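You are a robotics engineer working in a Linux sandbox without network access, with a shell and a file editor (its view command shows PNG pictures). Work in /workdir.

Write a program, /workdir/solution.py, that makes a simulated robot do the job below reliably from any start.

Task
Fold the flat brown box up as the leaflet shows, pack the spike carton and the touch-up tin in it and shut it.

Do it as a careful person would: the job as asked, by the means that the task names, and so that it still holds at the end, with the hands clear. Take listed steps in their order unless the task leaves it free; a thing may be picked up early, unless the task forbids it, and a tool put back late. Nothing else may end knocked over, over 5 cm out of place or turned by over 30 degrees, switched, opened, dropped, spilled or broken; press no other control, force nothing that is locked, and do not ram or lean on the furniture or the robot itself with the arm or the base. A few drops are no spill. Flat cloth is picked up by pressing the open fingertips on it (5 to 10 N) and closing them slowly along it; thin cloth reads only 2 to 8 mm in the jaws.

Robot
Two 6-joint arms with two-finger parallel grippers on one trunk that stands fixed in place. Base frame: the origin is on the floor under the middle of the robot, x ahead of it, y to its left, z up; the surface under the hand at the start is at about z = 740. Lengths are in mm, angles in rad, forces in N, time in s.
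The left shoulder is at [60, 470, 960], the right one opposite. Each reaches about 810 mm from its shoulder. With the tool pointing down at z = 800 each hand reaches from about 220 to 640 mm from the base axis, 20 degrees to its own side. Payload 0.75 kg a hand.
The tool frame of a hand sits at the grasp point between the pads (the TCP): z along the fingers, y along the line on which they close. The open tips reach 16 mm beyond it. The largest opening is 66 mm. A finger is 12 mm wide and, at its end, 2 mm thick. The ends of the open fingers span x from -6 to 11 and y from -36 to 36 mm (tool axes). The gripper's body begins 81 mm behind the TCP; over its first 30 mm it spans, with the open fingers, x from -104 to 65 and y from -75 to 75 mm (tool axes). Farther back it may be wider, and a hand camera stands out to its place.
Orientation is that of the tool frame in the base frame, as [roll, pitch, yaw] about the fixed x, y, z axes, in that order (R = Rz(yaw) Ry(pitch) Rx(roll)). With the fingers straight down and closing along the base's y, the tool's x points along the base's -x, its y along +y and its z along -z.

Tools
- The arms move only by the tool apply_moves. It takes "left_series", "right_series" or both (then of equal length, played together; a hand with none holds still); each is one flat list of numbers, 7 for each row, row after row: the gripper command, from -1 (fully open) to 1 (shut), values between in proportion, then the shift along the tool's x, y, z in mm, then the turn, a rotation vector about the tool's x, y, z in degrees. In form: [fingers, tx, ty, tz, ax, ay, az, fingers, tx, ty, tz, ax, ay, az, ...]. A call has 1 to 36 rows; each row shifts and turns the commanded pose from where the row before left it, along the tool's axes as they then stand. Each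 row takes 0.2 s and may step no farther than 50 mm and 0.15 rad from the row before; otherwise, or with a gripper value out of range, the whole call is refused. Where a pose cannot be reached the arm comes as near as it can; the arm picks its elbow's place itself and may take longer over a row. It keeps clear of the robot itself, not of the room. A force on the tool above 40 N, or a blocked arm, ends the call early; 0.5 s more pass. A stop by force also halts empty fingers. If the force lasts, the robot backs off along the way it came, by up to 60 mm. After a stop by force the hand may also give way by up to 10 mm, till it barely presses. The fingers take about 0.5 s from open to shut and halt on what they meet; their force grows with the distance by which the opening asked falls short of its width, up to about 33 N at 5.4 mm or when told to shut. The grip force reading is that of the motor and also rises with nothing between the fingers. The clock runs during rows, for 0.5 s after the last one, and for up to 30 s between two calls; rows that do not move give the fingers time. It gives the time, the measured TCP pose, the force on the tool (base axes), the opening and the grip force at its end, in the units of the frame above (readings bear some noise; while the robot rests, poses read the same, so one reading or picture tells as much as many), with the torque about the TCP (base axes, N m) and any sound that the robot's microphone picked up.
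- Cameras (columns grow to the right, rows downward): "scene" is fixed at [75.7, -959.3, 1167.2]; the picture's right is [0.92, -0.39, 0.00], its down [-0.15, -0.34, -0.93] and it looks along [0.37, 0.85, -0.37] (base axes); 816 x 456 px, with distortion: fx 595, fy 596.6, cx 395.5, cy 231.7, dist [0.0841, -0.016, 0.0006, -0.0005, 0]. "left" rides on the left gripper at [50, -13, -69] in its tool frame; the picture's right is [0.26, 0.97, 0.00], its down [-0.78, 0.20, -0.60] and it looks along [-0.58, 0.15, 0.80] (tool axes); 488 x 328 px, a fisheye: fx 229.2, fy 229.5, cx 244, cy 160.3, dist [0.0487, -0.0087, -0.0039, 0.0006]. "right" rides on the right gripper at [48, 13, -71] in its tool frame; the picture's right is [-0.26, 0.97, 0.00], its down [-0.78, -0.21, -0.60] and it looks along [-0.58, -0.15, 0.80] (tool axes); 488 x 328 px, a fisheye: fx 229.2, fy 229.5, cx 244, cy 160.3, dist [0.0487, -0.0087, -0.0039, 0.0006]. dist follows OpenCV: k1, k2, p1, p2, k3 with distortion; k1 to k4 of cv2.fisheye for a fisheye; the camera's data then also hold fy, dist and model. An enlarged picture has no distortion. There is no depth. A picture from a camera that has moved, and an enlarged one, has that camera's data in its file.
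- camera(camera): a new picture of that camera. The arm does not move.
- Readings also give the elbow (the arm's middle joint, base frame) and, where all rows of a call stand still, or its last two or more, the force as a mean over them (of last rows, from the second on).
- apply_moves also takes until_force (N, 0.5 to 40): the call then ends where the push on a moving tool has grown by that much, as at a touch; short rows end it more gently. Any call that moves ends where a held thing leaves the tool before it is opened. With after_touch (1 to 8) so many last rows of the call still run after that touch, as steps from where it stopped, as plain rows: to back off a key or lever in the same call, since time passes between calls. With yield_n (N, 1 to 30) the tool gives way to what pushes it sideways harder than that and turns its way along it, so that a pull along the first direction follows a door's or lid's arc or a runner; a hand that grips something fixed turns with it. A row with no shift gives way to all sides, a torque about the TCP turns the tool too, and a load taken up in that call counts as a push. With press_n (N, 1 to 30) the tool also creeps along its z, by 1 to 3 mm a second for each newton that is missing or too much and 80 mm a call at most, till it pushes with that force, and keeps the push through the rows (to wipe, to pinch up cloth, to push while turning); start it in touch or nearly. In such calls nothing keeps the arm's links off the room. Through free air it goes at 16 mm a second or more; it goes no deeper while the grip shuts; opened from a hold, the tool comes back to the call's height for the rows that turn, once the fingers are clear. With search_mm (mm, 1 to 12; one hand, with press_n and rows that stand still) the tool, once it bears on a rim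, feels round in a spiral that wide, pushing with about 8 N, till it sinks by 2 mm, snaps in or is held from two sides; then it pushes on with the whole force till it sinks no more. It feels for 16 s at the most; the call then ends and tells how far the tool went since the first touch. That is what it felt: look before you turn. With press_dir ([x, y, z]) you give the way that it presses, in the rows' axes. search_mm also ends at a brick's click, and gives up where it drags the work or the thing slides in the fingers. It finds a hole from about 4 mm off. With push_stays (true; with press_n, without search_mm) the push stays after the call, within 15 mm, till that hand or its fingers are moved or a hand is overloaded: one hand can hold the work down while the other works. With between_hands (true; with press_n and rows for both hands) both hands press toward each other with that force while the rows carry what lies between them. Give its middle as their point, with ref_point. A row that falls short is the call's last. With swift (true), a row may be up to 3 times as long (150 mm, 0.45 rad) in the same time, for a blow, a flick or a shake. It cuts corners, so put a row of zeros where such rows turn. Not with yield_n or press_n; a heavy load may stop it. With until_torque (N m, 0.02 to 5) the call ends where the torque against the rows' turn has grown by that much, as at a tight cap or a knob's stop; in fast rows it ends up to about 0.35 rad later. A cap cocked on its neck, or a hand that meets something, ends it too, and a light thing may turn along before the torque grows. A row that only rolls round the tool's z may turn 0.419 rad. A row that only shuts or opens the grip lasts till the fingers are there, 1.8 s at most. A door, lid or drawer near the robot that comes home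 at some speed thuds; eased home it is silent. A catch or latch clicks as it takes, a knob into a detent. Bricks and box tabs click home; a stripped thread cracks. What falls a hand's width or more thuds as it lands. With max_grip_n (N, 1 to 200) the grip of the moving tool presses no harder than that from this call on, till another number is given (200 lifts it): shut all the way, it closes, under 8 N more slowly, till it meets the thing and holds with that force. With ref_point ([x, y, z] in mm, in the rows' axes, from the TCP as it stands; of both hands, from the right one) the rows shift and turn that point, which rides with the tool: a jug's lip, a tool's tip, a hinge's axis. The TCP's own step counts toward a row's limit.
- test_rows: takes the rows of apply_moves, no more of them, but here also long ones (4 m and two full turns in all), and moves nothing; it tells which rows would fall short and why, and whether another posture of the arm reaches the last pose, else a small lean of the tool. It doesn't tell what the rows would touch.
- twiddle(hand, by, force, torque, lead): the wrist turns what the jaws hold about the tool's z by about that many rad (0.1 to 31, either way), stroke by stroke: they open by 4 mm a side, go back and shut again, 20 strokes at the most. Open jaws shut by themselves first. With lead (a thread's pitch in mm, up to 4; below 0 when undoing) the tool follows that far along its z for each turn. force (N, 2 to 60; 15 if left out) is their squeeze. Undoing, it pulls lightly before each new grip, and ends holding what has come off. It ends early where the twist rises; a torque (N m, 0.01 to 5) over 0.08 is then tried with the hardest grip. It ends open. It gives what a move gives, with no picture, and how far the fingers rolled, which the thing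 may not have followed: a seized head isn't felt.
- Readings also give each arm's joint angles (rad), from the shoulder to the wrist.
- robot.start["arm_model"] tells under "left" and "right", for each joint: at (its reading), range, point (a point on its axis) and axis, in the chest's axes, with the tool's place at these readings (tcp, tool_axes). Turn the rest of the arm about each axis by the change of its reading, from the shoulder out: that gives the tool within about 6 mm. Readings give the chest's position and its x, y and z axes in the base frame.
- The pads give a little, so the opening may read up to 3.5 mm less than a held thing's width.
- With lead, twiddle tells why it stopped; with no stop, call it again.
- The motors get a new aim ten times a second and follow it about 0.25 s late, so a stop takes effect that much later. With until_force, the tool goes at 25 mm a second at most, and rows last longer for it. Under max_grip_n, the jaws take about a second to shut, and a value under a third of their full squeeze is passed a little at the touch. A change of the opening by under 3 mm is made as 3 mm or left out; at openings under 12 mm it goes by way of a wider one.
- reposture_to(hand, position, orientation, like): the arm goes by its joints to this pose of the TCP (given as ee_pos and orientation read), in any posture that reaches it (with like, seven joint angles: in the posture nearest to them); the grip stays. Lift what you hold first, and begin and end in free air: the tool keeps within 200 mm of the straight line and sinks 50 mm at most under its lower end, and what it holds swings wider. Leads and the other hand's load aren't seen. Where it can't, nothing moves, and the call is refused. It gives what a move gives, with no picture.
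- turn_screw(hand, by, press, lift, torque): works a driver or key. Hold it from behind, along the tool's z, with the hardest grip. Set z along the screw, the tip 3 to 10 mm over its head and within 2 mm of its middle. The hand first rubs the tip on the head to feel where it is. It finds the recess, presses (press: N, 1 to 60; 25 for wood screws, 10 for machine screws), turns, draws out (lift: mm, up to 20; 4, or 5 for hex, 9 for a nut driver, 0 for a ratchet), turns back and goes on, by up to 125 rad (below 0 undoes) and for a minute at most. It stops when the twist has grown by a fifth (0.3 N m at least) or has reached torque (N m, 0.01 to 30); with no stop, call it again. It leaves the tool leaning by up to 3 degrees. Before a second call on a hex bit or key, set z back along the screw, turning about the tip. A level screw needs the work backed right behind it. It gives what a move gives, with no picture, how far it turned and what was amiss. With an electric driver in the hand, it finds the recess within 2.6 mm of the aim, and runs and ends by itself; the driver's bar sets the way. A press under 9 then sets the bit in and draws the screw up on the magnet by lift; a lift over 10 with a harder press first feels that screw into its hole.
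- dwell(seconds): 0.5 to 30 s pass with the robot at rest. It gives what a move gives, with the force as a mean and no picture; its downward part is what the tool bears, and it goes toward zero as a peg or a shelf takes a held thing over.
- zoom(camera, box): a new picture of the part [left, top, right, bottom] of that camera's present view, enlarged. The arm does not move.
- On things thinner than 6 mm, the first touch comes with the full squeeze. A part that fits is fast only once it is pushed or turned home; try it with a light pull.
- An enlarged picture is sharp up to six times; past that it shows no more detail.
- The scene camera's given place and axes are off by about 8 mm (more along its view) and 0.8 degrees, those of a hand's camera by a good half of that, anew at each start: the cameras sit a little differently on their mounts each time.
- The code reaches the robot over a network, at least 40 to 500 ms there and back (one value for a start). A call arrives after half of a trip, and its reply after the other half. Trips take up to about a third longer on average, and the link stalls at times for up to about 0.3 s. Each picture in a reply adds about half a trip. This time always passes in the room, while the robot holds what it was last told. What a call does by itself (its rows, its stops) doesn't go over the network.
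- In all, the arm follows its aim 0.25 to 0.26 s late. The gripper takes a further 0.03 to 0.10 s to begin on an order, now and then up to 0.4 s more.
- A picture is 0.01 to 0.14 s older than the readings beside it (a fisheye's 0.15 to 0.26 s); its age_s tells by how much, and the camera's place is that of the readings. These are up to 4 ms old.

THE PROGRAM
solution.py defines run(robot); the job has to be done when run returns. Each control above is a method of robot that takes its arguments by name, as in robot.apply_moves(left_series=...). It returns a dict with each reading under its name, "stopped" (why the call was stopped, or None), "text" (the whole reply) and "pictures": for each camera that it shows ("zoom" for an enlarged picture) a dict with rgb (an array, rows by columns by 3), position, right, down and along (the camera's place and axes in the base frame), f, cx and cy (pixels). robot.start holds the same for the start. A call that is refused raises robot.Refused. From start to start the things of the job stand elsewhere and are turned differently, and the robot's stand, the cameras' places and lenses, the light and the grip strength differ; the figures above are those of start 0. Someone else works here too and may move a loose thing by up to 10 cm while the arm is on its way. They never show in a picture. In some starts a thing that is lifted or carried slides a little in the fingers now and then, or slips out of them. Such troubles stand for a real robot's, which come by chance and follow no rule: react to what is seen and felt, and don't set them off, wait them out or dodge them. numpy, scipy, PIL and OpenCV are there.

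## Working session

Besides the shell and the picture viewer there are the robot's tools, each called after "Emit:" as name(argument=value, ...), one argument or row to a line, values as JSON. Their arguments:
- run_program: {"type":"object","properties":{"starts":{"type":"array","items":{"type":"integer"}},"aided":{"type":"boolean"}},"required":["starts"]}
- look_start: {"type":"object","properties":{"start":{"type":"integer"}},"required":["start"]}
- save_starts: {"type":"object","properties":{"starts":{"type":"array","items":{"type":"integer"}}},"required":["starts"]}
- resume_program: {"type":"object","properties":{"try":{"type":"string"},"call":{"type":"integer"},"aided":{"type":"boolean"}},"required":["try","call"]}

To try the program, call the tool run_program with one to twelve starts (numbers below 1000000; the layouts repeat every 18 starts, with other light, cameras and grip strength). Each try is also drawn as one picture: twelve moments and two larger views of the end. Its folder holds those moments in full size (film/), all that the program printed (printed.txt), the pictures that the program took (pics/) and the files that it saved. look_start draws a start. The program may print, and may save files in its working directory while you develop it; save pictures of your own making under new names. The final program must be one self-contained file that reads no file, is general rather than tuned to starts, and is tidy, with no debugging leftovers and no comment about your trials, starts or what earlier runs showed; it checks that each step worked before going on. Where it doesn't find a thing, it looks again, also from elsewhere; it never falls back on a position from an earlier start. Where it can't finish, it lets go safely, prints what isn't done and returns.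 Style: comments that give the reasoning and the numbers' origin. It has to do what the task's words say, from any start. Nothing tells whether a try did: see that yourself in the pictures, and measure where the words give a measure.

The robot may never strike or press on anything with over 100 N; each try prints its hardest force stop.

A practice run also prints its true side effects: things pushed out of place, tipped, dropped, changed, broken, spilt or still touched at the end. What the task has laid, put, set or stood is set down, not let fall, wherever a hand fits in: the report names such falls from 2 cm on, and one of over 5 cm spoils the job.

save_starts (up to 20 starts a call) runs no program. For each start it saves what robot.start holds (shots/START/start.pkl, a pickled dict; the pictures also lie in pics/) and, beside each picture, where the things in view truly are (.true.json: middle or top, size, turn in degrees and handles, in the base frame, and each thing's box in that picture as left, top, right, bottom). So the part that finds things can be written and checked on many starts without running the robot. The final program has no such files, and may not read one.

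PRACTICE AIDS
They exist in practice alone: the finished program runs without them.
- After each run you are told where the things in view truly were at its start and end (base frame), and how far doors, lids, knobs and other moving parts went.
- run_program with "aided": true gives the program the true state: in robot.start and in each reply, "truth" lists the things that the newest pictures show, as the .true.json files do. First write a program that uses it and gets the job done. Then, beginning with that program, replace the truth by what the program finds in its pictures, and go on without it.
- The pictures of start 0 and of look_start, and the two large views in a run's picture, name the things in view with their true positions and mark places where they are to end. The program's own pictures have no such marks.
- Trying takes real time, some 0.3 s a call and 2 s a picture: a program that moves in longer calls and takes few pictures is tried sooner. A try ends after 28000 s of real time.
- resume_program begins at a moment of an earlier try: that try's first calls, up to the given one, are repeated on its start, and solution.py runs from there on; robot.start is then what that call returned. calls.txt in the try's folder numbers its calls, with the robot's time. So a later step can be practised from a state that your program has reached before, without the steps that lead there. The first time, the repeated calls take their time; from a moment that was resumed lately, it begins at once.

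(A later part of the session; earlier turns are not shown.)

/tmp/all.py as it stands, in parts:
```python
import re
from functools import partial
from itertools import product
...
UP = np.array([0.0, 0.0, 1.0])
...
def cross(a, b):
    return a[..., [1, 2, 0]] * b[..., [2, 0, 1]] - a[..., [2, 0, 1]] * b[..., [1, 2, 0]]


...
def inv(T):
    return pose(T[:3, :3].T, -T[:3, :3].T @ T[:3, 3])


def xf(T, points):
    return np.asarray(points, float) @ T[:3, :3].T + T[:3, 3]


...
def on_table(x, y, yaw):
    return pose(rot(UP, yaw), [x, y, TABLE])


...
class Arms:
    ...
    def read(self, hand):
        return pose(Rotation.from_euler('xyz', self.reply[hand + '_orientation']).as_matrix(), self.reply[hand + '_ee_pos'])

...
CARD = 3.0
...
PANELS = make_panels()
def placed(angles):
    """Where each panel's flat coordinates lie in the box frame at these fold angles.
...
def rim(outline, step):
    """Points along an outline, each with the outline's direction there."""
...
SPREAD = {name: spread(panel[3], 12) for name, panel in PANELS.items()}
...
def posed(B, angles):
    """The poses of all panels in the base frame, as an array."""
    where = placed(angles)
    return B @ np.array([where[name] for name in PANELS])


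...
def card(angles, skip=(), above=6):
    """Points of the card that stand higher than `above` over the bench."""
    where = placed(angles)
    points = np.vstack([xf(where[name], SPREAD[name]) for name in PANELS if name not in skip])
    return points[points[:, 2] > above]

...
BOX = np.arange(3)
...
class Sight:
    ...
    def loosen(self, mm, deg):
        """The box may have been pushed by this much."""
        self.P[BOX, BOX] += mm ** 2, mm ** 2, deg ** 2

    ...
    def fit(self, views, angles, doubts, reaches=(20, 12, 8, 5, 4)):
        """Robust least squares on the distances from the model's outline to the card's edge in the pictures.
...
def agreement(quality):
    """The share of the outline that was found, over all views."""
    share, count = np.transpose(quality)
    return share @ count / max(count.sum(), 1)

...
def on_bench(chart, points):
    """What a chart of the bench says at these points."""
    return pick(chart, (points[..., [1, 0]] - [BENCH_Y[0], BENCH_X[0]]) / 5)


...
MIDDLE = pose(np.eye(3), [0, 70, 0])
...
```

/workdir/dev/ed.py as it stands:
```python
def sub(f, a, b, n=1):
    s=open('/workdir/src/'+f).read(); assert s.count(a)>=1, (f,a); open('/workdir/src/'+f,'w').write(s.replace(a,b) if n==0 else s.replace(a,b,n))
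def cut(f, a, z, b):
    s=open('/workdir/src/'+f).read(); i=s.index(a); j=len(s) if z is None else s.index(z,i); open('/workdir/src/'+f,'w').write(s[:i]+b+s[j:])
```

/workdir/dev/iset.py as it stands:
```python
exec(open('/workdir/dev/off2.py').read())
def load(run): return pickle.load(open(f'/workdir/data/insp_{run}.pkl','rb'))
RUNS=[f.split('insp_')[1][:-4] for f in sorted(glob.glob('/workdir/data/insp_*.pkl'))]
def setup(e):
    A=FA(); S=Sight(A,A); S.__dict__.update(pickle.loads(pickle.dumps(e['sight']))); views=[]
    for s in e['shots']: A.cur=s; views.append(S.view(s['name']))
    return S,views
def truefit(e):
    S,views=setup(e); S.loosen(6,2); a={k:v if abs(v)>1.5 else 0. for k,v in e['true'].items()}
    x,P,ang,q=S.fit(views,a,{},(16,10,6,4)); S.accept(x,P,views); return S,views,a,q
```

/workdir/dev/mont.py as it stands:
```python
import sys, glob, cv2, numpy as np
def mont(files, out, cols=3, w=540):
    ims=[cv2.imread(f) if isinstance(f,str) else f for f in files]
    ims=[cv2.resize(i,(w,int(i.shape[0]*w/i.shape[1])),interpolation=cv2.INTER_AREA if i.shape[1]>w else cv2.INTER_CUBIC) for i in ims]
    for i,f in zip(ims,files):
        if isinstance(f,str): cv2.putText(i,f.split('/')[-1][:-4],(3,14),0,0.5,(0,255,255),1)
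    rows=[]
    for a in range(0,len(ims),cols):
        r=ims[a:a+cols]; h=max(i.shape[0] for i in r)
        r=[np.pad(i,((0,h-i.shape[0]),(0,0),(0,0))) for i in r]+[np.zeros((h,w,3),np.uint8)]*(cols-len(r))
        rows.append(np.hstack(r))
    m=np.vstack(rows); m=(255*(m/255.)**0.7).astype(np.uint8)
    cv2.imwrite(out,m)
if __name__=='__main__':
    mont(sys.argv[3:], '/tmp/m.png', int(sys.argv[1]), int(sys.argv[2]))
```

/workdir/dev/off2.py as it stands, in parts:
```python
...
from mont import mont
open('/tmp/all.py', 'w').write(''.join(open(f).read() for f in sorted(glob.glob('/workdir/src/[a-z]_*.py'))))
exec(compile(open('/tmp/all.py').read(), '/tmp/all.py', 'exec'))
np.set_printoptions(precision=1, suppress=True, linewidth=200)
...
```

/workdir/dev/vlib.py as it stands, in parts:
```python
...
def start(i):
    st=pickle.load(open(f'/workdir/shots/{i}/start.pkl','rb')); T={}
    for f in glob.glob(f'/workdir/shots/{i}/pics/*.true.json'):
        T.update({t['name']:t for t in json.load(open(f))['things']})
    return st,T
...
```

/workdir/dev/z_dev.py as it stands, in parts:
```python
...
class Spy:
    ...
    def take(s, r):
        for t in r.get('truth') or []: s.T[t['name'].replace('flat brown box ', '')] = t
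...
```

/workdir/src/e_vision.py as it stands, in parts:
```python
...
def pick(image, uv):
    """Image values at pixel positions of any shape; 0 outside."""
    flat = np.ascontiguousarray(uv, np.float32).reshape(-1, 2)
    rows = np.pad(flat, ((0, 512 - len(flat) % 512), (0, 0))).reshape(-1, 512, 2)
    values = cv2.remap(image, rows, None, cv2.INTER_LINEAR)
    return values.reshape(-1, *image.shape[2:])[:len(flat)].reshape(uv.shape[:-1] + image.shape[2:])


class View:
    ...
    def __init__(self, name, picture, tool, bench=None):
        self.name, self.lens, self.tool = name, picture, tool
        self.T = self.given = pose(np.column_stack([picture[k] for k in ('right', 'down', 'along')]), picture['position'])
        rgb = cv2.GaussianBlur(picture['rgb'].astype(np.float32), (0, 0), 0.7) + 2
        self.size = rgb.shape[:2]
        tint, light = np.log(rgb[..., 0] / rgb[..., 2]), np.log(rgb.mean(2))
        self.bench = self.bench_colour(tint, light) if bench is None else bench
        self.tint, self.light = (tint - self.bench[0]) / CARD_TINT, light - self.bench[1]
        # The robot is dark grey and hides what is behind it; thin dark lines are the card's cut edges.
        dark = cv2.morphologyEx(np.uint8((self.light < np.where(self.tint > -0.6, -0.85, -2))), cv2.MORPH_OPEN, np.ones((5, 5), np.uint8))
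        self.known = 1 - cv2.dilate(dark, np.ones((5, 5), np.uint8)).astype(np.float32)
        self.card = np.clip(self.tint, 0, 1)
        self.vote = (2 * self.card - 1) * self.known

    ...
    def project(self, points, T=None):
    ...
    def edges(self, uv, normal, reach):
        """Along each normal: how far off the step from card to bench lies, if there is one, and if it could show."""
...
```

View /tmp/m.png

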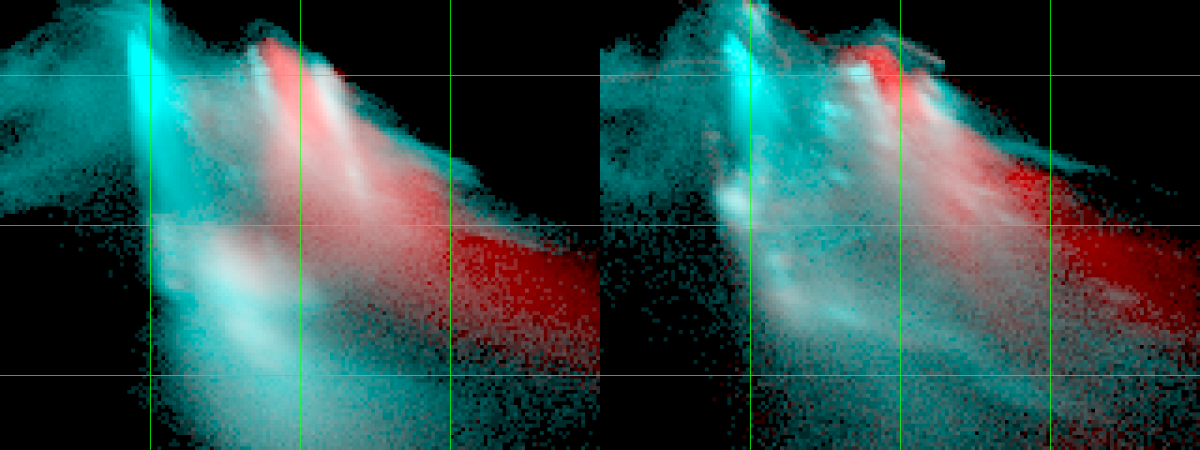

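```bash
cd /workdir && python3 - <<'E'
exec(open('dev/ed.py').read())
sub('e_vision.py', """        # The robot is dark grey and hides what is behind it; thin dark lines are the card's cut edges.
        dark = cv2.morphologyEx(np.uint8((self.light < np.where(self.tint > -0.6, -0.85, -2))), cv2.MORPH_OPEN, np.ones((5, 5), np.uint8))
""", """        # The robot is dark grey and hides what is behind it. Shaded card is as dark, but the redder for it,
        # the print on the items is blue, and thin dark lines are the card's cut edges.
        dark = (self.light < np.where(self.tint > -0.6, -0.85, -2)) & (self.tint + self.light < 0)
        dark = cv2.morphologyEx(np.uint8(dark), cv2.MORPH_OPEN, np.ones((5, 5), np.uint8))
""")
E
cat > src/g_sight2.py <<'E'

# ---------------------------------------------------------------- reading the fold angles

def family(name):
    """A panel and all that hang on it."""
    return [name] + [member for child, panel in PANELS.items() if panel[0] == name for member in family(child)]


# Each panel's shape on a 1 mm grid that begins at GRID, and the angles that its crease can take.
GRID = np.array([-150, -200])
STENCILS = {name: cv2.fillPoly(np.zeros((550, 300), np.uint8), [np.int32(np.round(panel[3] - GRID))], 1) for name, panel in PANELS.items()}
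RANGES = {'floor': (0, 96), 'back': (0, 96), 'side': (0, 132), 'front': (0, 96), 'top': (0, 96), 'inner': (0, 108), 'lid': (0, 96),
          'flap': (0, 120), 'wing': (0, 132), 'front ear': (-60, 132), 'back ear': (-60, 132)}


class Likeness:
    """Compares the pictures with the box as it would look at given fold angles, ray by ray.

    The card is redder than the bench, and as the light comes from above, the more upright the darker."""

    def __init__(self, views, B, chart):
        parts = []
        for view in views:
            T = inv(B) @ view.T
            eye, middle = T[:3, 3], MIDDLE[:3, 3] - T[:3, 3]
            step = 3.0 / max(np.linalg.norm(middle), 300)       # 3 mm at the box
            u, v = np.meshgrid(*[np.arange(-half, half, step) for half in np.array(view.size[::-1]) / 2 / view.lens['f']])
            r = np.hypot(u, v)
            way = np.stack([u * np.sinc(r / np.pi), v * np.sinc(r / np.pi), np.cos(r)], -1).reshape(-1, 3) @ T[:3, :3].T
            way = way[np.linalg.norm(cross(way, middle), axis=1) < 290]
            tint, light, known = pick(np.dstack([view.tint, view.light, view.known]), view.project(xf(B, eye + 500 * way))).T
            red = np.clip((tint - 0.3 + 0.3 * np.minimum(light, 0)) / 0.4, 0, 1)
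            # Red counts against empty space only in front of the bench, for floor and wall are red too.
            backed = on_bench(chart, xf(B, eye - way * eye[2] / np.minimum(way[:, 2:], -0.01))) > 8
            level = np.percentile(light[backed & (red > 0.9)], 85) if (backed & (red > 0.9)).any() else 0
            parts.append(np.c_[np.tile(eye, (len(way), 1)), way, red, light - level, red * np.where(backed, 1, 0.3)][known > 0.9])
        self.rays = np.float32(np.vstack(parts))

    @staticmethod
    def cast(rays, angles, names, behind=None):
        """For each ray the distance to the nearest of these panels, and how badly its pixel fits that."""
        depth, misfit = (np.full(len(rays), 1e4), rays[:, 8].copy()) if behind is None else map(np.copy, behind)
        where = placed(angles)
        for name in names:
            T = np.float32(inv(where[name]))
            eye, way = rays[:, :3] @ T[:3, :3].T + T[:3, 3], rays[:, 3:6] @ T[:3, :3].T
            t = (CARD / 2 - eye[:, 2]) / (way[:, 2] + 1e-9)
            hit = (t > 0) & (t < depth) & (pick(STENCILS[name], eye[:, :2] + t[:, None] * way[:, :2] - GRID) > 0)
            red, light = rays[hit, 6:8].T
            # Measured on the log scale: level card is 0.1 darker than its brightest parts, upright card 0.6.
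            shade = light + 0.6 + 0.5 * np.sign(way[hit, 2]) * T[2, 2]
            depth[hit], misfit[hit] = t[hit], 1 - red + red * np.minimum((shade / 0.5) ** 2, 0.8)
        return depth, misfit

    def misfit(self, angles):
        return self.cast(self.rays, angles, PANELS)[1].sum()

    def best_angle(self, angles, name):
        """Tries all angles of one crease. Where the pictures can't tell, the present one stands."""
        moving, pivot = family(name), xf(placed(angles)[name], [*PANELS[name][1], 0])
        radius = np.linalg.norm(np.vstack([SPREAD[each][:, :2] for each in moving]) - PANELS[name][1], axis=1).max()
        rays = self.rays[np.linalg.norm(cross(self.rays[:, 3:6], pivot - self.rays[:, :3]), axis=1) < radius + 3]
        rest = self.cast(rays, angles, [each for each in PANELS if each not in moving])
        cost = lambda a: self.cast(rays, {**angles, name: a}, moving, rest)[1].sum() + 0.3 * abs(a - angles[name])
        low, high = RANGES[name.strip('+-')]
        best = min([angles[name], *range(low, high + 1, 12)], key=cost)
        for step in 6, 3, 1.5:
            best = min([best, max(best - step, low), best + step], key=cost)
        return best

    def best_angles(self, guesses, names):
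        """Crease by crease from the floor outward, from each of the guesses."""
        found = []
        for angles in map(dict, guesses):
            for _ in range(3):
                before = dict(angles)
                for name in PANELS:
                    if name in names:
                        angles[name] = self.best_angle(angles, name)
                if len(names) == 1 or max(abs(angles[name] - before[name]) for name in names) < 8:
                    break
            found.append(angles)
        return min(found, key=self.misfit)
E
cat > dev/ev.py <<'E'
"""ev.py MODE PART: MODE exp (from expected+before), bef (from before only), neg (previous pictures, expected angles)"""
exec(open('/workdir/dev/iset.py').read())
SH={'front': 'FW', 'top': 'WT', 'inner': 'IW', 'back': 'BW', 'lid': 'L', 'flap': 'LF', 'floor': 'T'}
def expected(e, last):
    ch={k for k in PANELS if abs(e['true'][k]-last[k])>8}
    w=e['what']
    if not ch and w not in('tabs','tabs again'): return {}
    if 'side' in w:
        t=[k for k in ch if k.startswith('side')]
        return {t[0]:94,'front ear'+t[0][-1]:-41,'back ear'+t[0][-1]:-41} if t else {}
    if 'ear' in w: return {w:80,'side'+w[-1]:90}
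    if 'wing' in w: return {w:94}
    return {'front bent':{'front':23,'top':0,'inner':0},'front wall':{'front':90,'top':80,'inner':100},'tabs':{'top':90,'inner':90},'tabs again':{'top':90,'inner':90},
      'back wall':{'floor':36,'back':0} if 'floor' in ch else {},'flap':{'flap':68},'lid up':{'floor':0,'back':32},'lid shut':{'back':88,'lid':95,'flap':85}}.get(w,{})
mode,part=sys.argv[1],int(sys.argv[2]); out=[]
for run in RUNS[part::2][:int(sys.argv[3]) if len(sys.argv)>3 else 99]:
    D=load(run); last=dict.fromkeys(PANELS,0.); prev=None
    for e in D:
        exp=expected(e,last); use=prev if mode=='neg' else e
        if exp and use:
            t=time.time(); S,views=setup(use); S.loosen(4,1.5); hope={**last,**exp}; start=last if mode=='bef' else hope
            x,P,_,q=S.fit(views,start,{k:3. for k in start if abs(start[k])>2},(16,10,6,4)); q0=agreement(q)
            a=Likeness(views,on_table(*x[BOX]),S.chart).best_angles([last] if mode=='bef' else [hope,last],list(exp))
            x,P,a2,q=S.fit(views,a,{k:3. for k in a if abs(a[k])>2},(16,10,6,4))
            out.append(dict(run=run,n=use['n'],what=e['what'],names=list(exp),true=use['true'],a=a,a2=a2,q0=q0,q=agreement(q),t=time.time()-t))
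        last={k:v if abs(v)>1.5 else 0. for k,v in e['true'].items()}; prev=e
pickle.dump(out,open(f'/tmp/ev_{mode}{part}.pkl','wb'))
E
cat > dev/evs.py <<'E'
import pickle,sys,numpy as np
from collections import defaultdict
O=sum((pickle.load(open(f'/tmp/ev_{sys.argv[1]}{p}.pkl','rb')) for p in (0,1)),[]); acc=defaultdict(list); thr=float(sys.argv[2]) if len(sys.argv)>2 else 12
for o in O:
    w=o['what'].strip('+-').replace('near ','').replace('far ','')
    for d in o['true'],o['a'],o['a2']: d['curl']=d['top']+d['inner']
    for k in [k for k in o['names'] if k not in('top','inner')]+['curl']*('top' in o['names']):
        acc[w,k.strip('+-')].append((o['true'][k],o['a'][k]-o['true'][k],o['a2'][k]-o['true'][k],o['q0'],o['q'],o['t']))
        if abs(o['a2'][k]-o['true'][k])>thr: print('BAD',o['run'],o['n'],o['what'],k,'true %.0f got %.0f/%.0f q %.2f %.2f'%(o['true'][k],o['a'][k],o['a2'][k],o['q0'],o['q']))
for k,v in acc.items():
    v=np.array(v); print('%-26s n%3d true %4.0f..%4.0f  search %+5.1f±%4.1f fit %+5.1f±%4.1f  q0min %.2f qmin %.2f t %.1f'%(' / '.join(k),len(v),v[:,0].min(),v[:,0].max(),v[:,1].mean(),v[:,1].std(),v[:,2].mean(),v[:,2].std(),v[:,3].min(),v[:,4].min(),v[:,5].mean()))
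E
cat > dev/ev.sh <<'E'
#!/bin/bash
cd /workdir; export OMP_NUM_THREADS=1 OPENBLAS_NUM_THREADS=1; python3 dev/ev.py $1 0 $2 & (sleep 1; python3 dev/ev.py $1 1 $2) ; wait; python3 dev/evs.py $1 $3
E
chmod +x dev/ev.sh; time dev/ev.sh exp 4
```

```text
BAD 082_start19 369 wing- wing- true 100 got 130/130 q 0.99 0.93
BAD 082_start19 419 flap flap true 64 got 45/45 q 0.98 0.97
BAD 082_start28 575 lid shut flap true 85 got 72/72 q 1.00 1.00
BAD 082_start34 370 wing- wing- true 99 got 134/133 q 0.99 0.92
BAD 082_start26 369 wing- wing- true 99 got 124/125 q 1.00 0.94
BAD 082_start26 430 flap flap true 0 got 34/34 q 0.46 0.45
BAD 082_start26 478 flap flap true 62 got 112/113 q 0.99 0.99
BAD 082_start31 111 near side side+ true 94 got 124/123 q 1.00 0.82
BAD 082_start31 111 near side front ear+ true -41 got 0/0 q 1.00 0.82
BAD 082_start31 111 near side back ear+ true -41 got -58/-58 q 1.00 0.82
BAD 082_start31 416 wing+ wing+ true 100 got 128/127 q 0.99 0.93
side / side                n 16 true   92..  95  search  +2.4± 7.4 fit  +2.4± 7.0  q0min 0.87 qmin 0.82 t 1.3
side / front ear           n 16 true  -44.. -36  search  +1.9±10.2 fit  +2.4±10.1  q0min 0.87 qmin 0.82 t 1.3
side / back ear            n 16 true  -44.. -36  search  -2.4± 4.0 fit  -1.8± 3.9  q0min 0.87 qmin 0.82 t 1.3
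back ear / back ear        n 16 true   80..  82  search  +1.1± 2.2 fit  +1.1± 2.2  q0min 0.85 qmin 0.85 t 1.2
back ear / side            n 16 true   87..  92  search  +0.9± 0.6 fit  +0.7± 0.3  q0min 0.85 qmin 0.85 t 1.2
front ear / front ear      n 16 true   79..  82  search  -0.9± 2.0 fit  -0.9± 1.8  q0min 0.90 qmin 0.90 t 1.1
front ear / side           n 16 true   87..  92  search  +1.5± 0.7 fit  +0.9± 0.5  q0min 0.90 qmin 0.90 t 1.1
front bent / front         n  8 true   20..  23  search  -0.1± 0.4 fit  +1.3± 0.5  q0min 0.96 qmin 0.96 t 1.4
front bent / curl          n  8 true    3..   3  search  -2.7± 0.0 fit  -2.7± 0.0  q0min 0.96 qmin 0.96 t 1.4
front wall / front         n  8 true   90..  90  search  -1.1± 0.0 fit  +0.3± 0.5  q0min 0.95 qmin 0.95 t 1.7
front wall / curl          n  8 true  179.. 179  search  +7.0± 2.9 fit  +6.8± 2.8  q0min 0.95 qmin 0.95 t 1.7
tabs / curl                n  8 true  179.. 179  search  +5.7± 0.7 fit  +5.5± 0.9  q0min 0.95 qmin 0.95 t 0.8
back wall / floor          n  8 true   34..  38  search  -0.3± 0.4 fit  -0.5± 0.5  q0min 0.96 qmin 0.96 t 5.4
back wall / back           n  8 true   -0..   1  search  -0.2± 0.3 fit  -0.2± 0.3  q0min 0.96 qmin 0.96 t 5.4
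wing / wing                n 16 true   98.. 101  search  +6.8±13.3 fit  +7.8±12.6  q0min 0.96 qmin 0.92 t 0.7
flap / flap                n  9 true    0..  64  search  +4.0±21.5 fit  +4.8±21.1  q0min 0.46 qmin 0.45 t 0.7
lid up / floor             n  7 true    0..   0  search  +0.0± 0.0 fit  +0.0± 0.0  q0min 0.99 qmin 0.99 t 5.6
lid up / back              n  7 true   33..  35  search  -1.3± 1.7 fit  -0.4± 0.2  q0min 0.99 qmin 0.99 t 5.6
tabs again / curl          n  8 true  179.. 179  search  -4.7± 4.0 fit  -5.2± 4.1  q0min 1.00 qmin 1.00 t 0.8
lid shut / back            n  5 true   88..  88  search  -1.3± 0.0 fit  -1.6± 0.5  q0min 1.00 qmin 1.00 t 4.3
lid shut / lid             n  5 true   94..  95  search  +1.2± 0.4 fit  +0.4± 1.3  q0min 1.00 qmin 1.00 t 4.3
lid shut / flap            n  5 true   85..  85  search  -2.7± 5.3 fit  -2.7± 5.3  q0min 1.00 qmin 1.00 t 4.3
real	1m51.808s
user	3m33.207s
sys	0m0.727s
```

```bash
cd /workdir && cat > dev/iv.py <<'E'
"""iv.py run:n ...: inspection triples, cropped round the box, with the true model's outline"""
exec(open('/workdir/dev/iset.py').read())
ims=[]
for arg in sys.argv[1:]:
    run,n=arg.split(':'); e=[e for e in load(run) if e['n']==int(n)][0]; S,views,a,q=truefit(e); where=posed(S.arms.frame,a)
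    for v in views:
        im=v.lens['rgb'][...,::-1]; uv=v.project(xf(S.arms.frame,card(a,above=-9))); lo=np.maximum(uv.min(0)-12,0).astype(int); hi=(uv.max(0)+12).astype(int)
        im=im[lo[1]:hi[1],lo[0]:hi[0]]; k=min(560/im.shape[1],380/im.shape[0]); im=cv2.resize(np.ascontiguousarray(im),None,fx=k,fy=k,interpolation=cv2.INTER_CUBIC)
        o=np.zeros((380,560,3),np.uint8); o[:im.shape[0],:im.shape[1]]=im[:380,:560]; cv2.putText(o,arg,(3,14),0,0.5,(0,255,255),1); ims.append(o)
mont(ims,'/tmp/m.png',3,520)
E
python3 dev/iv.py 082_start19:369 082_start19:419 082_start26:430 082_start31:111 082_start28:575; grep -A14 "==== flap" runs/082_start26/log.txt | cut -c1-170
```

```text
414 ==== flap  t=846 real=1201
414 slide 10.8 (398,-180,0) (0,270) (0,140) | 
416 look l 1.00/68 err(1,-1,0) d(0,0,0) | 
420 slid L(-7,255,5)(-4,5,0) w0 f(-2,6,3) R(-6,127,4)(-4,7,1) w0 f(4,10,9) | T=31 box(397,-128,1)d(-1,-7,0)
421 slid L(-11,232,5)(-7,1,1) w0 f(-3,9,6) R(-8,115,4)(-6,14,3) w0 f(4,11,12) | T=28 box(394,-140,0)d(-3,-11,-1)
422 slid L(-11,212,5)(-8,1,1) w0 f(-3,9,6) R(-10,101,4)(-8,18,4) w0 f(4,12,12) | be+=82 be-=82 T=26 box(394,-154,0)d(0,-15,0)
430 look lrs 1.00/141,1.00/196,1.00/214 err(0,-2,0) d(-5,12,0) | BW=26 L=-2 T=0 box(393,-166,0)d(-1,-12,0)
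432 look r 1.00/56 err(0,-2,0) d(0,0,0) | 
435 grip R(84,-30,34)(-1,0,-1) w2 f(-5,-3,3) | box(389,-165,0)d(-4,1,0)
442 look lrs 0.99/159,1.00/156,1.00/207 err(-1,-2,0) d(-6,7,0) | box(393,-171,0)d(4,-6,0)
444 look r 1.00/57 err(-1,-2,0) d(0,0,0) | 
447 grip R(84,-29,34)(-1,1,-1) w2 f(-3,-1,4) | box(389,-171,0)d(-4,0,0)
454 look lrs 1.00/75,0.99/160,1.00/215 err(-1,-3,0) d(-3,-3,0) | box(396,-180,0)d(7,-9,0)
454 plan m=4 left along(-36,288) side0 flip1 | 
456 look l 1.00/99 err(-1,-3,0) d(0,-1,0) | 
```

View /tmp/m.png

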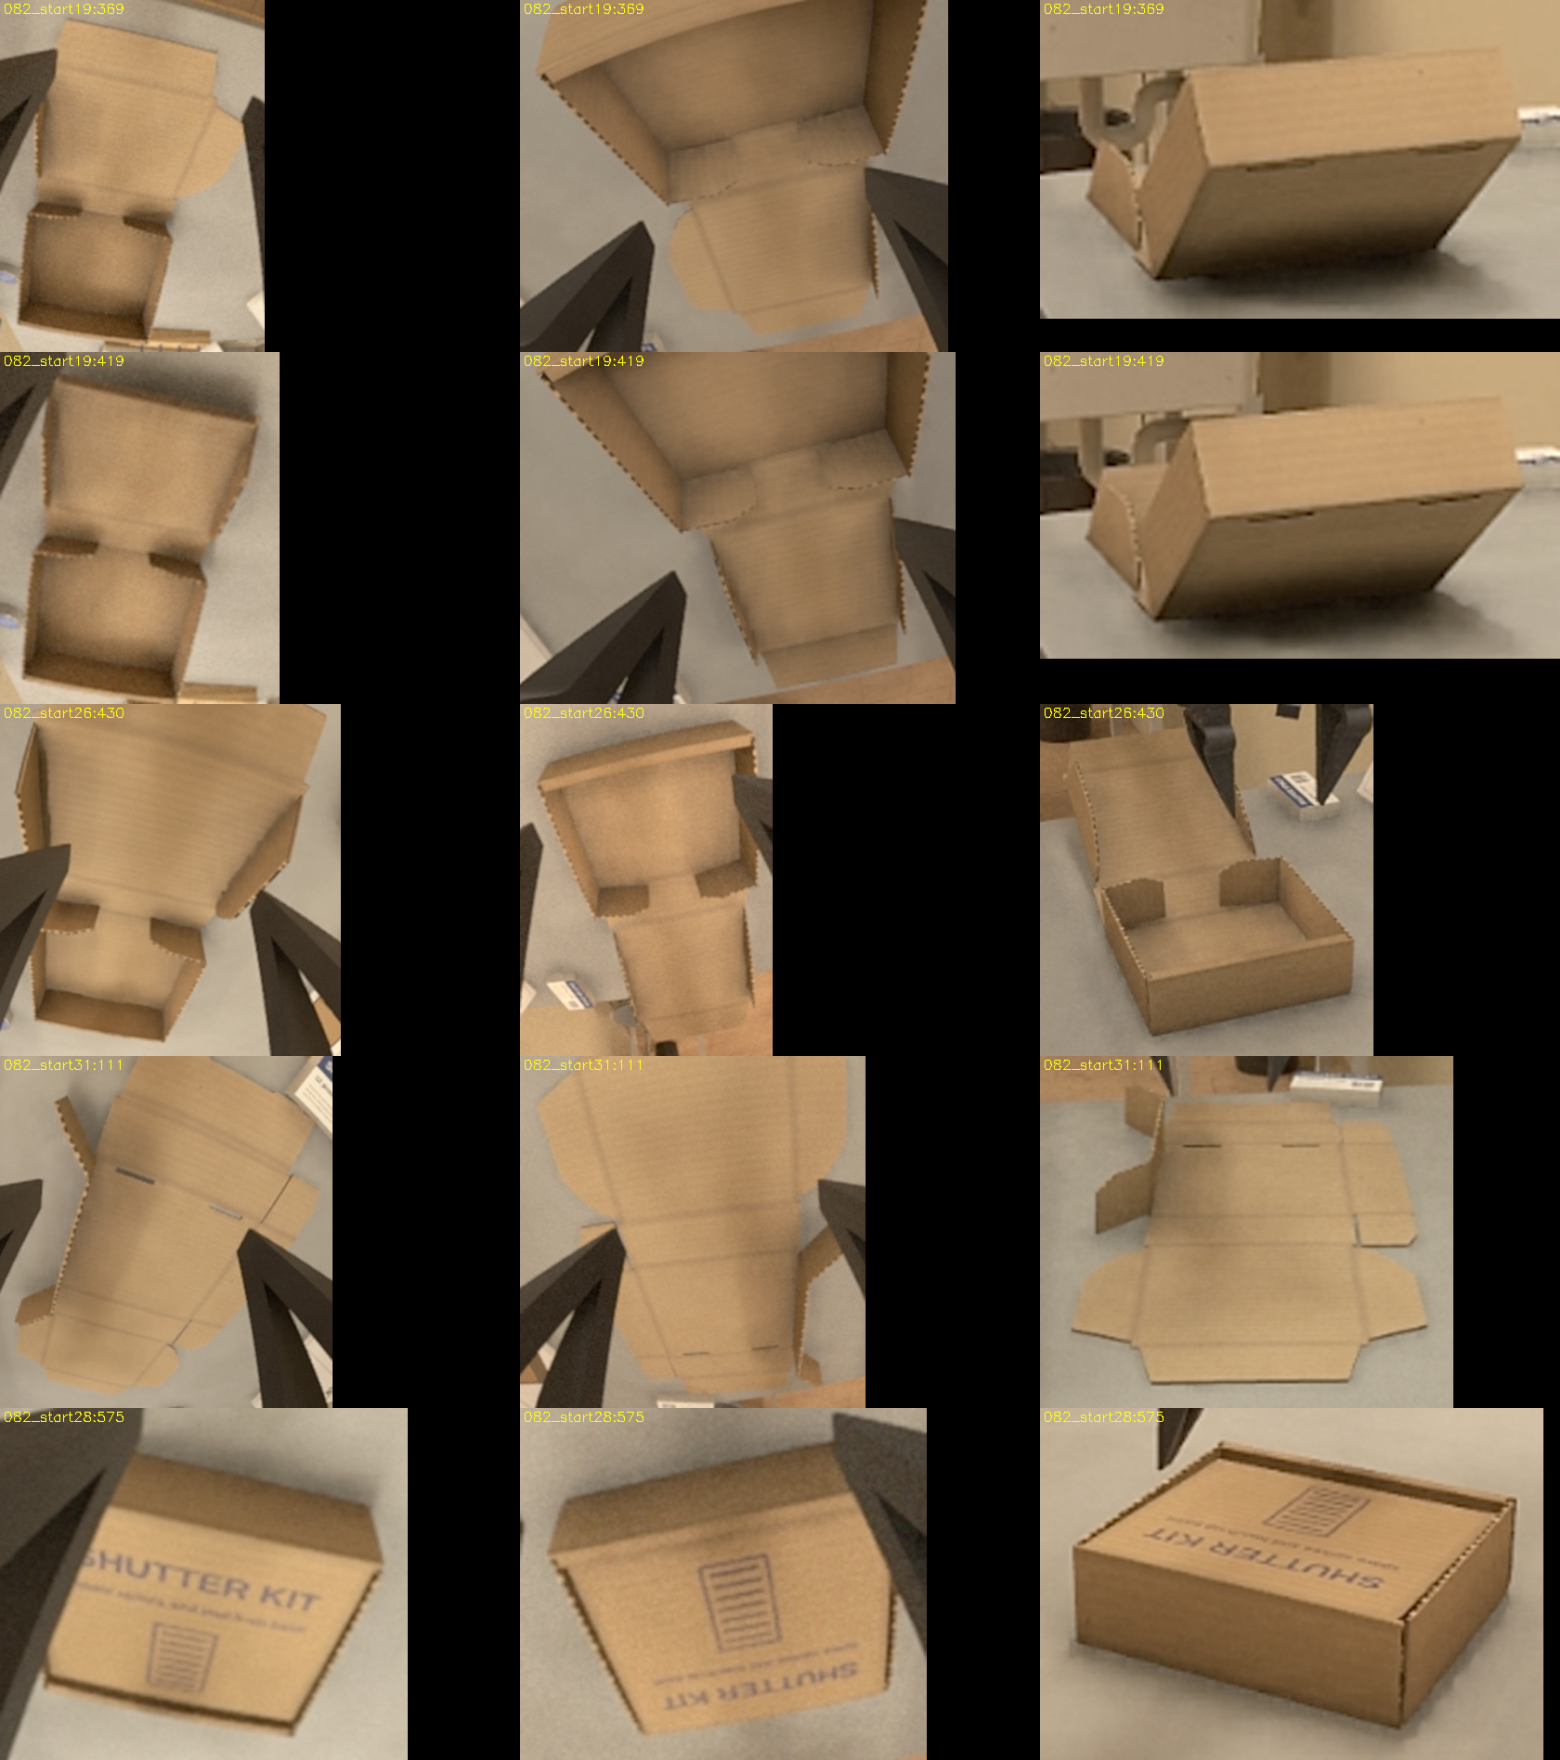

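```bash
cd /workdir && cat > src/g_sight2.py <<'E'

# ---------------------------------------------------------------- reading the fold angles

def family(name):
    """A panel and all that hang on it."""
    return [name] + [member for child, panel in PANELS.items() if panel[0] == name for member in family(child)]


def cut_edge(name):
    """Points along a panel's outline, except along its creases."""
    points = rim(PANELS[name][3], 6)[0]
    others = np.vstack([rim(panel[3], 1)[0] for other, panel in PANELS.items() if other != name])
    return points[cdist(points, others).min(1) > 1] + CARD / 2 * UP


# Each panel's shape on a 1 mm grid that begins at GRID, and the angles that its crease can take.
GRID = np.array([-150, -200])
STENCILS = {name: cv2.fillPoly(np.zeros((550, 300), np.uint8), [np.int32(np.round(panel[3] - GRID))], 1) for name, panel in PANELS.items()}
CUT_EDGES = {name: cut_edge(name) for name in PANELS}
RANGES = {'floor': (0, 96), 'back': (0, 96), 'side': (0, 120), 'front': (0, 96), 'top': (0, 96), 'inner': (0, 108), 'lid': (0, 96),
          'flap': (0, 108), 'wing': (0, 120), 'front ear': (-60, 132), 'back ear': (-60, 132)}


def meet(rays, T, name):
    """How far each ray (eye, direction) goes to meet a panel, and the upward part of the face's normal there."""
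    T = np.float32(inv(T))
    eye, way = rays[:, :3] @ T[:3, :3].T + T[:3, 3], rays[:, 3:6] @ T[:3, :3].T
    t = (CARD / 2 - eye[:, 2]) / (way[:, 2] + 1e-9)
    hit = (t > 0) & (pick(STENCILS[name], eye[:, :2] + t[:, None] * way[:, :2] - GRID) > 0)
    return np.where(hit, t, np.inf), -np.sign(way[:, 2]) * T[2, 2]


class Likeness:
    """Compares the pictures with the box as it would look at given fold angles, ray by ray.

    The card is redder than the bench, and as the light comes from above, the more upright the darker.
    A panel that is seen edge on covers no rays, so sharp lines along the cut edges count too."""

    def __init__(self, views, B, chart):
        self.views, self.B, self.eyes, self.lines, parts = views, B, [], [], []
        for view in views:
            T = inv(B) @ view.T
            eye, middle = T[:3, 3], MIDDLE[:3, 3] - T[:3, 3]
            step = 3.5 / max(np.linalg.norm(middle), 300)       # 3.5 mm at the box
            u, v = np.meshgrid(*[np.arange(-half, half, step) for half in np.array(view.size[::-1]) / 2 / view.lens['f']])
            r = np.hypot(u, v)
            way = np.stack([u * np.sinc(r / np.pi), v * np.sinc(r / np.pi), np.cos(r)], -1).reshape(-1, 3) @ T[:3, :3].T
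            way = way[np.linalg.norm(cross(way, middle), axis=1) < 290]
            tint, light, known = pick(np.dstack([view.tint, view.light, view.known]), view.project(xf(B, eye + 500 * way))).T
            red = np.clip((tint - 0.3 + 0.3 * np.minimum(light, 0)) / 0.4, 0, 1)
            # Red counts against empty space only in front of the bench, for floor and wall are red too.
            backed = on_bench(chart, xf(B, eye - way * eye[2] / np.minimum(way[:, 2:], -0.01))) > 8
            level = np.percentile(light[backed & (red > 0.9)], 85) if (backed & (red > 0.9)).any() else 0
            parts.append(np.c_[np.tile(eye, (len(way), 1)), way, red, light - level, red * np.where(backed, 1, 0.3)][known > 0.9])
            contrast = sum(cv2.morphologyEx(layer, cv2.MORPH_GRADIENT, np.ones((5, 5), np.uint8)) for layer in (view.light, view.card / 3))
            self.lines.append((np.clip((contrast - 0.1) / 0.2, 0, 1) - 0.4) * view.known)
            self.eyes.append(eye)
        self.rays = np.float32(np.vstack(parts))

    @staticmethod
    def paint(rays, where, names, behind=None):
        """For each ray the distance to the nearest of these panels, and how badly its pixel fits that."""
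        depth, misfit = behind or (np.inf, rays[:, 8])
        for name in names:
            t, upward = meet(rays, where[name], name)
            # Measured on the log scale: level card is 0.1 darker than its brightest parts, upright card 0.6.
            shade = np.minimum(((rays[:, 7] + 0.6 - 0.5 * upward) / 0.5) ** 2, 0.8)
            depth, misfit = np.minimum(t, depth), np.where(t < depth, 1 - rays[:, 6] * (1 - shade), misfit)
        return depth, misfit

    def sharpness(self, where, names):
        """How much of these panels' cut edges shows where it should."""
        points = np.vstack([xf(where[name], CUT_EDGES[name]) for name in names])
        rays = np.vstack([np.c_[np.tile(eye, (len(points), 1)), points - eye] for eye in self.eyes])
        in_sight = np.min([meet(rays, where[name], name)[0] for name in PANELS], 0) > 0.98
        return np.concatenate([pick(lines, view.project(xf(self.B, points))) for view, lines in zip(self.views, self.lines)]) @ in_sight

    def misfit(self, angles, rays, names, behind=None):
        where = placed(angles)
        return self.paint(rays, where, names, behind)[1].sum() - EDGE_WEIGHT * self.sharpness(where, names)

    def best_angle(self, angles, name):
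        """Tries all angles of one crease. Where the pictures can't tell, the present one stands."""
        moving, where, crease = family(name), placed(angles), PANELS[name][1]
        radius = np.linalg.norm(np.vstack([SPREAD[each][:, :2] for each in moving]) - crease, axis=1).max()
        rays = self.rays[np.linalg.norm(cross(self.rays[:, 3:6], xf(where[name], [*crease, 0]) - self.rays[:, :3]), axis=1) < radius + 3]
        rest = self.paint(rays, where, [each for each in PANELS if each not in moving])
        cost = cache(lambda a: self.misfit({**angles, name: a}, rays, moving, rest) + 0.3 * abs(a - angles[name]))
        low, high = RANGES[name.strip('+-')]
        best = min([angles[name], *range(low, high + 1, 12 if len(moving) > 3 else 6)], key=cost)
        for step in 6, 3, 1.5:
            best = min([best, max(best - step, low), min(best + step, high)], key=cost)
        return best

    def best_angles(self, guesses, names):
        """Crease by crease from the floor outward, from each of the guesses."""
        found = []
        for angles in map(dict, guesses):
            for _ in range(3):
                before = dict(angles)
                for name in PANELS:
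                    if name in names:
                        angles[name] = self.best_angle(angles, name)
                if len(names) == 1 or max(abs(angles[name] - before[name]) for name in names) < 8:
                    break
            found.append(angles)
        return min(found, key=lambda angles: self.misfit(angles, self.rays, PANELS))
EDGE_WEIGHT = 4
E
sed -i 's/from functools import partial/from functools import cache, partial/' src/a_maths.py
sed -i "s/if 'floor' in ch else {},'flap':{'flap':68}/if 'floor' in ch else {},'flap':{'flap':68} if 'flap' in ch else {}/" dev/ev.py
sed -i "s#open('/tmp/all.py', 'w').write(''.join(open(f).read() for f in sorted(glob.glob('/workdir/src/\[a-z\]_\*.py'))))#SRC = ''.join(open(f).read() for f in sorted(glob.glob('/workdir/src/[a-z]_*.py'))); open('/tmp/all.py', 'w').write(SRC)#; s#compile(open('/tmp/all.py').read(), #compile(SRC, #" dev/off2.py
ls src; LC_ALL=C ls src; echo src/[a-z]_*.py; time dev/ev.sh exp 4
```

```text
a_maths.py
b_arm.py
c_motion.py
d_blank.py
e_vision.py
f_plan.py
g_sight.py
g_sight2.py
h_items.py
i_plan2.py
j_worker.py
k_job.py
l_run.py
a_maths.py
b_arm.py
c_motion.py
d_blank.py
e_vision.py
f_plan.py
g_sight.py
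g_sight2.py
h_items.py
i_plan2.py
j_worker.py
k_job.py
l_run.py
src/a_maths.py src/b_arm.py src/c_motion.py src/d_blank.py src/e_vision.py src/f_plan.py src/g_sight.py src/g_sight2.py src/h_items.py src/i_plan2.py src/j_worker.py src/k_job.py src/l_run.py
BAD 082_start28 575 lid shut flap true 85 got 70/70 q 1.00 1.00
BAD 083_start12 492 lid shut flap true 85 got 70/70 q 1.00 1.00
BAD 082_start26 478 flap flap true 62 got 108/108 q 0.99 0.99
BAD 082_start31 551 lid shut flap true 85 got 70/69 q 1.00 1.00
BAD 083_start11 519 lid shut flap true 85 got 72/71 q 1.00 1.00
BAD 083_start15 294 front wall curl true 179 got 188/193 q 0.95 0.96
BAD 083_start15 309 tabs curl true 179 got 189/193 q 0.95 0.96
BAD 083_start15 528 lid shut flap true 85 got 70/71 q 1.00 1.00
side / side                n 16 true   92..  95  search  +0.1± 0.5 fit  +0.5± 0.3  q0min 0.87 qmin 0.86 t 2.1
side / front ear           n 16 true  -44.. -36  search  -0.2± 0.8 fit  -0.1± 0.3  q0min 0.87 qmin 0.86 t 2.1
side / back ear            n 16 true  -44.. -36  search  -0.8± 1.5 fit  -0.5± 0.9  q0min 0.87 qmin 0.86 t 2.1
back ear / back ear        n 16 true   80..  82  search  +0.7± 1.1 fit  +0.6± 1.1  q0min 0.85 qmin 0.85 t 1.7
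back ear / side            n 16 true   87..  92  search  +1.0± 0.8 fit  +0.7± 0.3  q0min 0.85 qmin 0.85 t 1.7
front ear / front ear      n 16 true   79..  82  search  -0.2± 1.0 fit  -0.2± 0.9  q0min 0.90 qmin 0.90 t 1.6
front ear / side           n 16 true   87..  92  search  +1.5± 0.8 fit  +0.9± 0.5  q0min 0.90 qmin 0.90 t 1.6
front bent / front         n  8 true   20..  23  search  +1.2± 0.5 fit  +1.3± 0.7  q0min 0.96 qmin 0.96 t 1.8
front bent / curl          n  8 true    3..   3  search  -2.4± 0.7 fit  -2.4± 0.7  q0min 0.96 qmin 0.96 t 1.8
front wall / front         n  8 true   90..  90  search  -0.7± 1.0 fit  +0.3± 0.5  q0min 0.95 qmin 0.96 t 2.4
front wall / curl          n  8 true  179.. 179  search  +0.8± 5.7 fit  +1.6± 7.3  q0min 0.95 qmin 0.96 t 2.4
tabs / curl                n  8 true  179.. 179  search  +2.1± 2.9 fit  +2.7± 4.3  q0min 0.95 qmin 0.96 t 1.2
back wall / floor          n  8 true   34..  38  search  -0.5± 0.6 fit  -0.5± 0.5  q0min 0.96 qmin 0.96 t 3.9
back wall / back           n  8 true   -0..   1  search  -0.2± 0.3 fit  -0.2± 0.3  q0min 0.96 qmin 0.96 t 3.9
wing / wing                n 16 true   98.. 101  search  -0.4± 0.7 fit  +0.7± 0.4  q0min 0.96 qmin 0.96 t 0.8
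flap / flap                n  8 true   61..  64  search  +4.7±15.6 fit  +5.1±15.3  q0min 0.98 qmin 0.98 t 0.8
lid up / floor             n  7 true    0..   0  search  +0.0± 0.0 fit  +0.0± 0.0  q0min 0.99 qmin 0.99 t 3.7
lid up / back              n  7 true   33..  35  search  -0.9± 1.6 fit  -0.4± 0.2  q0min 0.99 qmin 0.99 t 3.7
tabs again / curl          n  8 true  179.. 179  search  -1.8± 5.0 fit  -2.1± 5.6  q0min 1.00 qmin 1.00 t 1.2
lid shut / back            n  5 true   88..  88  search  -1.0± 0.6 fit  -1.0± 0.3  q0min 1.00 qmin 1.00 t 4.2
lid shut / lid             n  5 true   94..  95  search  +0.8± 0.4 fit  +2.0± 0.3  q0min 1.00 qmin 1.00 t 4.2
lid shut / flap            n  5 true   85..  85  search -14.3± 0.7 fit -15.1± 0.9  q0min 1.00 qmin 1.00 t 4.2
real	2m6.004s
user	3m55.335s
sys	0m0.667s
```

```bash
cd /workdir && python3 dev/iv.py 082_start26:478 083_start15:294; (dev/ev.sh neg 8 9 > /tmp/neg.txt; dev/ev.sh bef 8 9 > /tmp/bef.txt) ; cat /tmp/neg.txt /tmp/bef.txt | cut -c1-120
```

```text
Traceback (most recent call last):
  File "/workdir/dev/ev.py", line 19, in <module>
    exp=expected(e,last); use=prev if mode=='neg' else e
  File "/workdir/dev/ev.py", line 5, in expected
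    ch={k for k in PANELS if abs(e['true'][k]-last[k])>8}
                                 ~~~~~~~~~^^^
KeyError: 'wing-'
Traceback (most recent call last):
  File "/workdir/dev/evs.py", line 3, in <module>
    O=sum((pickle.load(open(f'/tmp/ev_{sys.argv[1]}{p}.pkl','rb')) for p in (0,1)),[]); acc=defaultdict(list); thr=float(sys.argv[2]) if len(sys.argv)>2 else 12
  File "/workdir/dev/evs.py", line 3, in <genexpr>
    O=sum((pickle.load(open(f'/tmp/ev_{sys.argv[1]}{p}.pkl','rb')) for p in (0,1)),[]); acc=defaultdict(list); thr=float(sys.argv[2]) if len(sys.argv)>2 else 12
                       ~~~~^^^^^^^^^^^^^^^^^^^^^^^^^^^^^^^^^^^^^^
FileNotFoundError: [Errno 2] No such file or directory: '/tmp/ev_neg0.pkl'
Traceback (most recent call last):
  File "/workdir/dev/ev.py", line 19, in <module>
    exp=expected(e,last); use=prev if mode=='neg' else e
  File "/workdir/dev/ev.py", line 5, in expected
    ch={k for k in PANELS if abs(e['true'][k]-last[k])>8}
                                 ~~~~~~~~~^^^
KeyError: 'wing-'
Traceback (most recent call last):
  File "/workdir/dev/evs.py", line 3, in <module>
    O=sum((pickle.load(open(f'/tmp/ev_{sys.argv[1]}{p}.pkl','rb')) for p in (0,1)),[]); acc=defaultdict(list); thr=float(sys.argv[2]) if len(sys.argv)>2 else 12
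  File "/workdir/dev/evs.py", line 3, in <genexpr>
    O=sum((pickle.load(open(f'/tmp/ev_{sys.argv[1]}{p}.pkl','rb')) for p in (0,1)),[]); acc=defaultdict(list); thr=float(sys.argv[2]) if len(sys.argv)>2 else 12
                       ~~~~^^^^^^^^^^^^^^^^^^^^^^^^^^^^^^^^^^^^^^
FileNotFoundError: [Errno 2] No such file or directory: '/tmp/ev_bef0.pkl'
```

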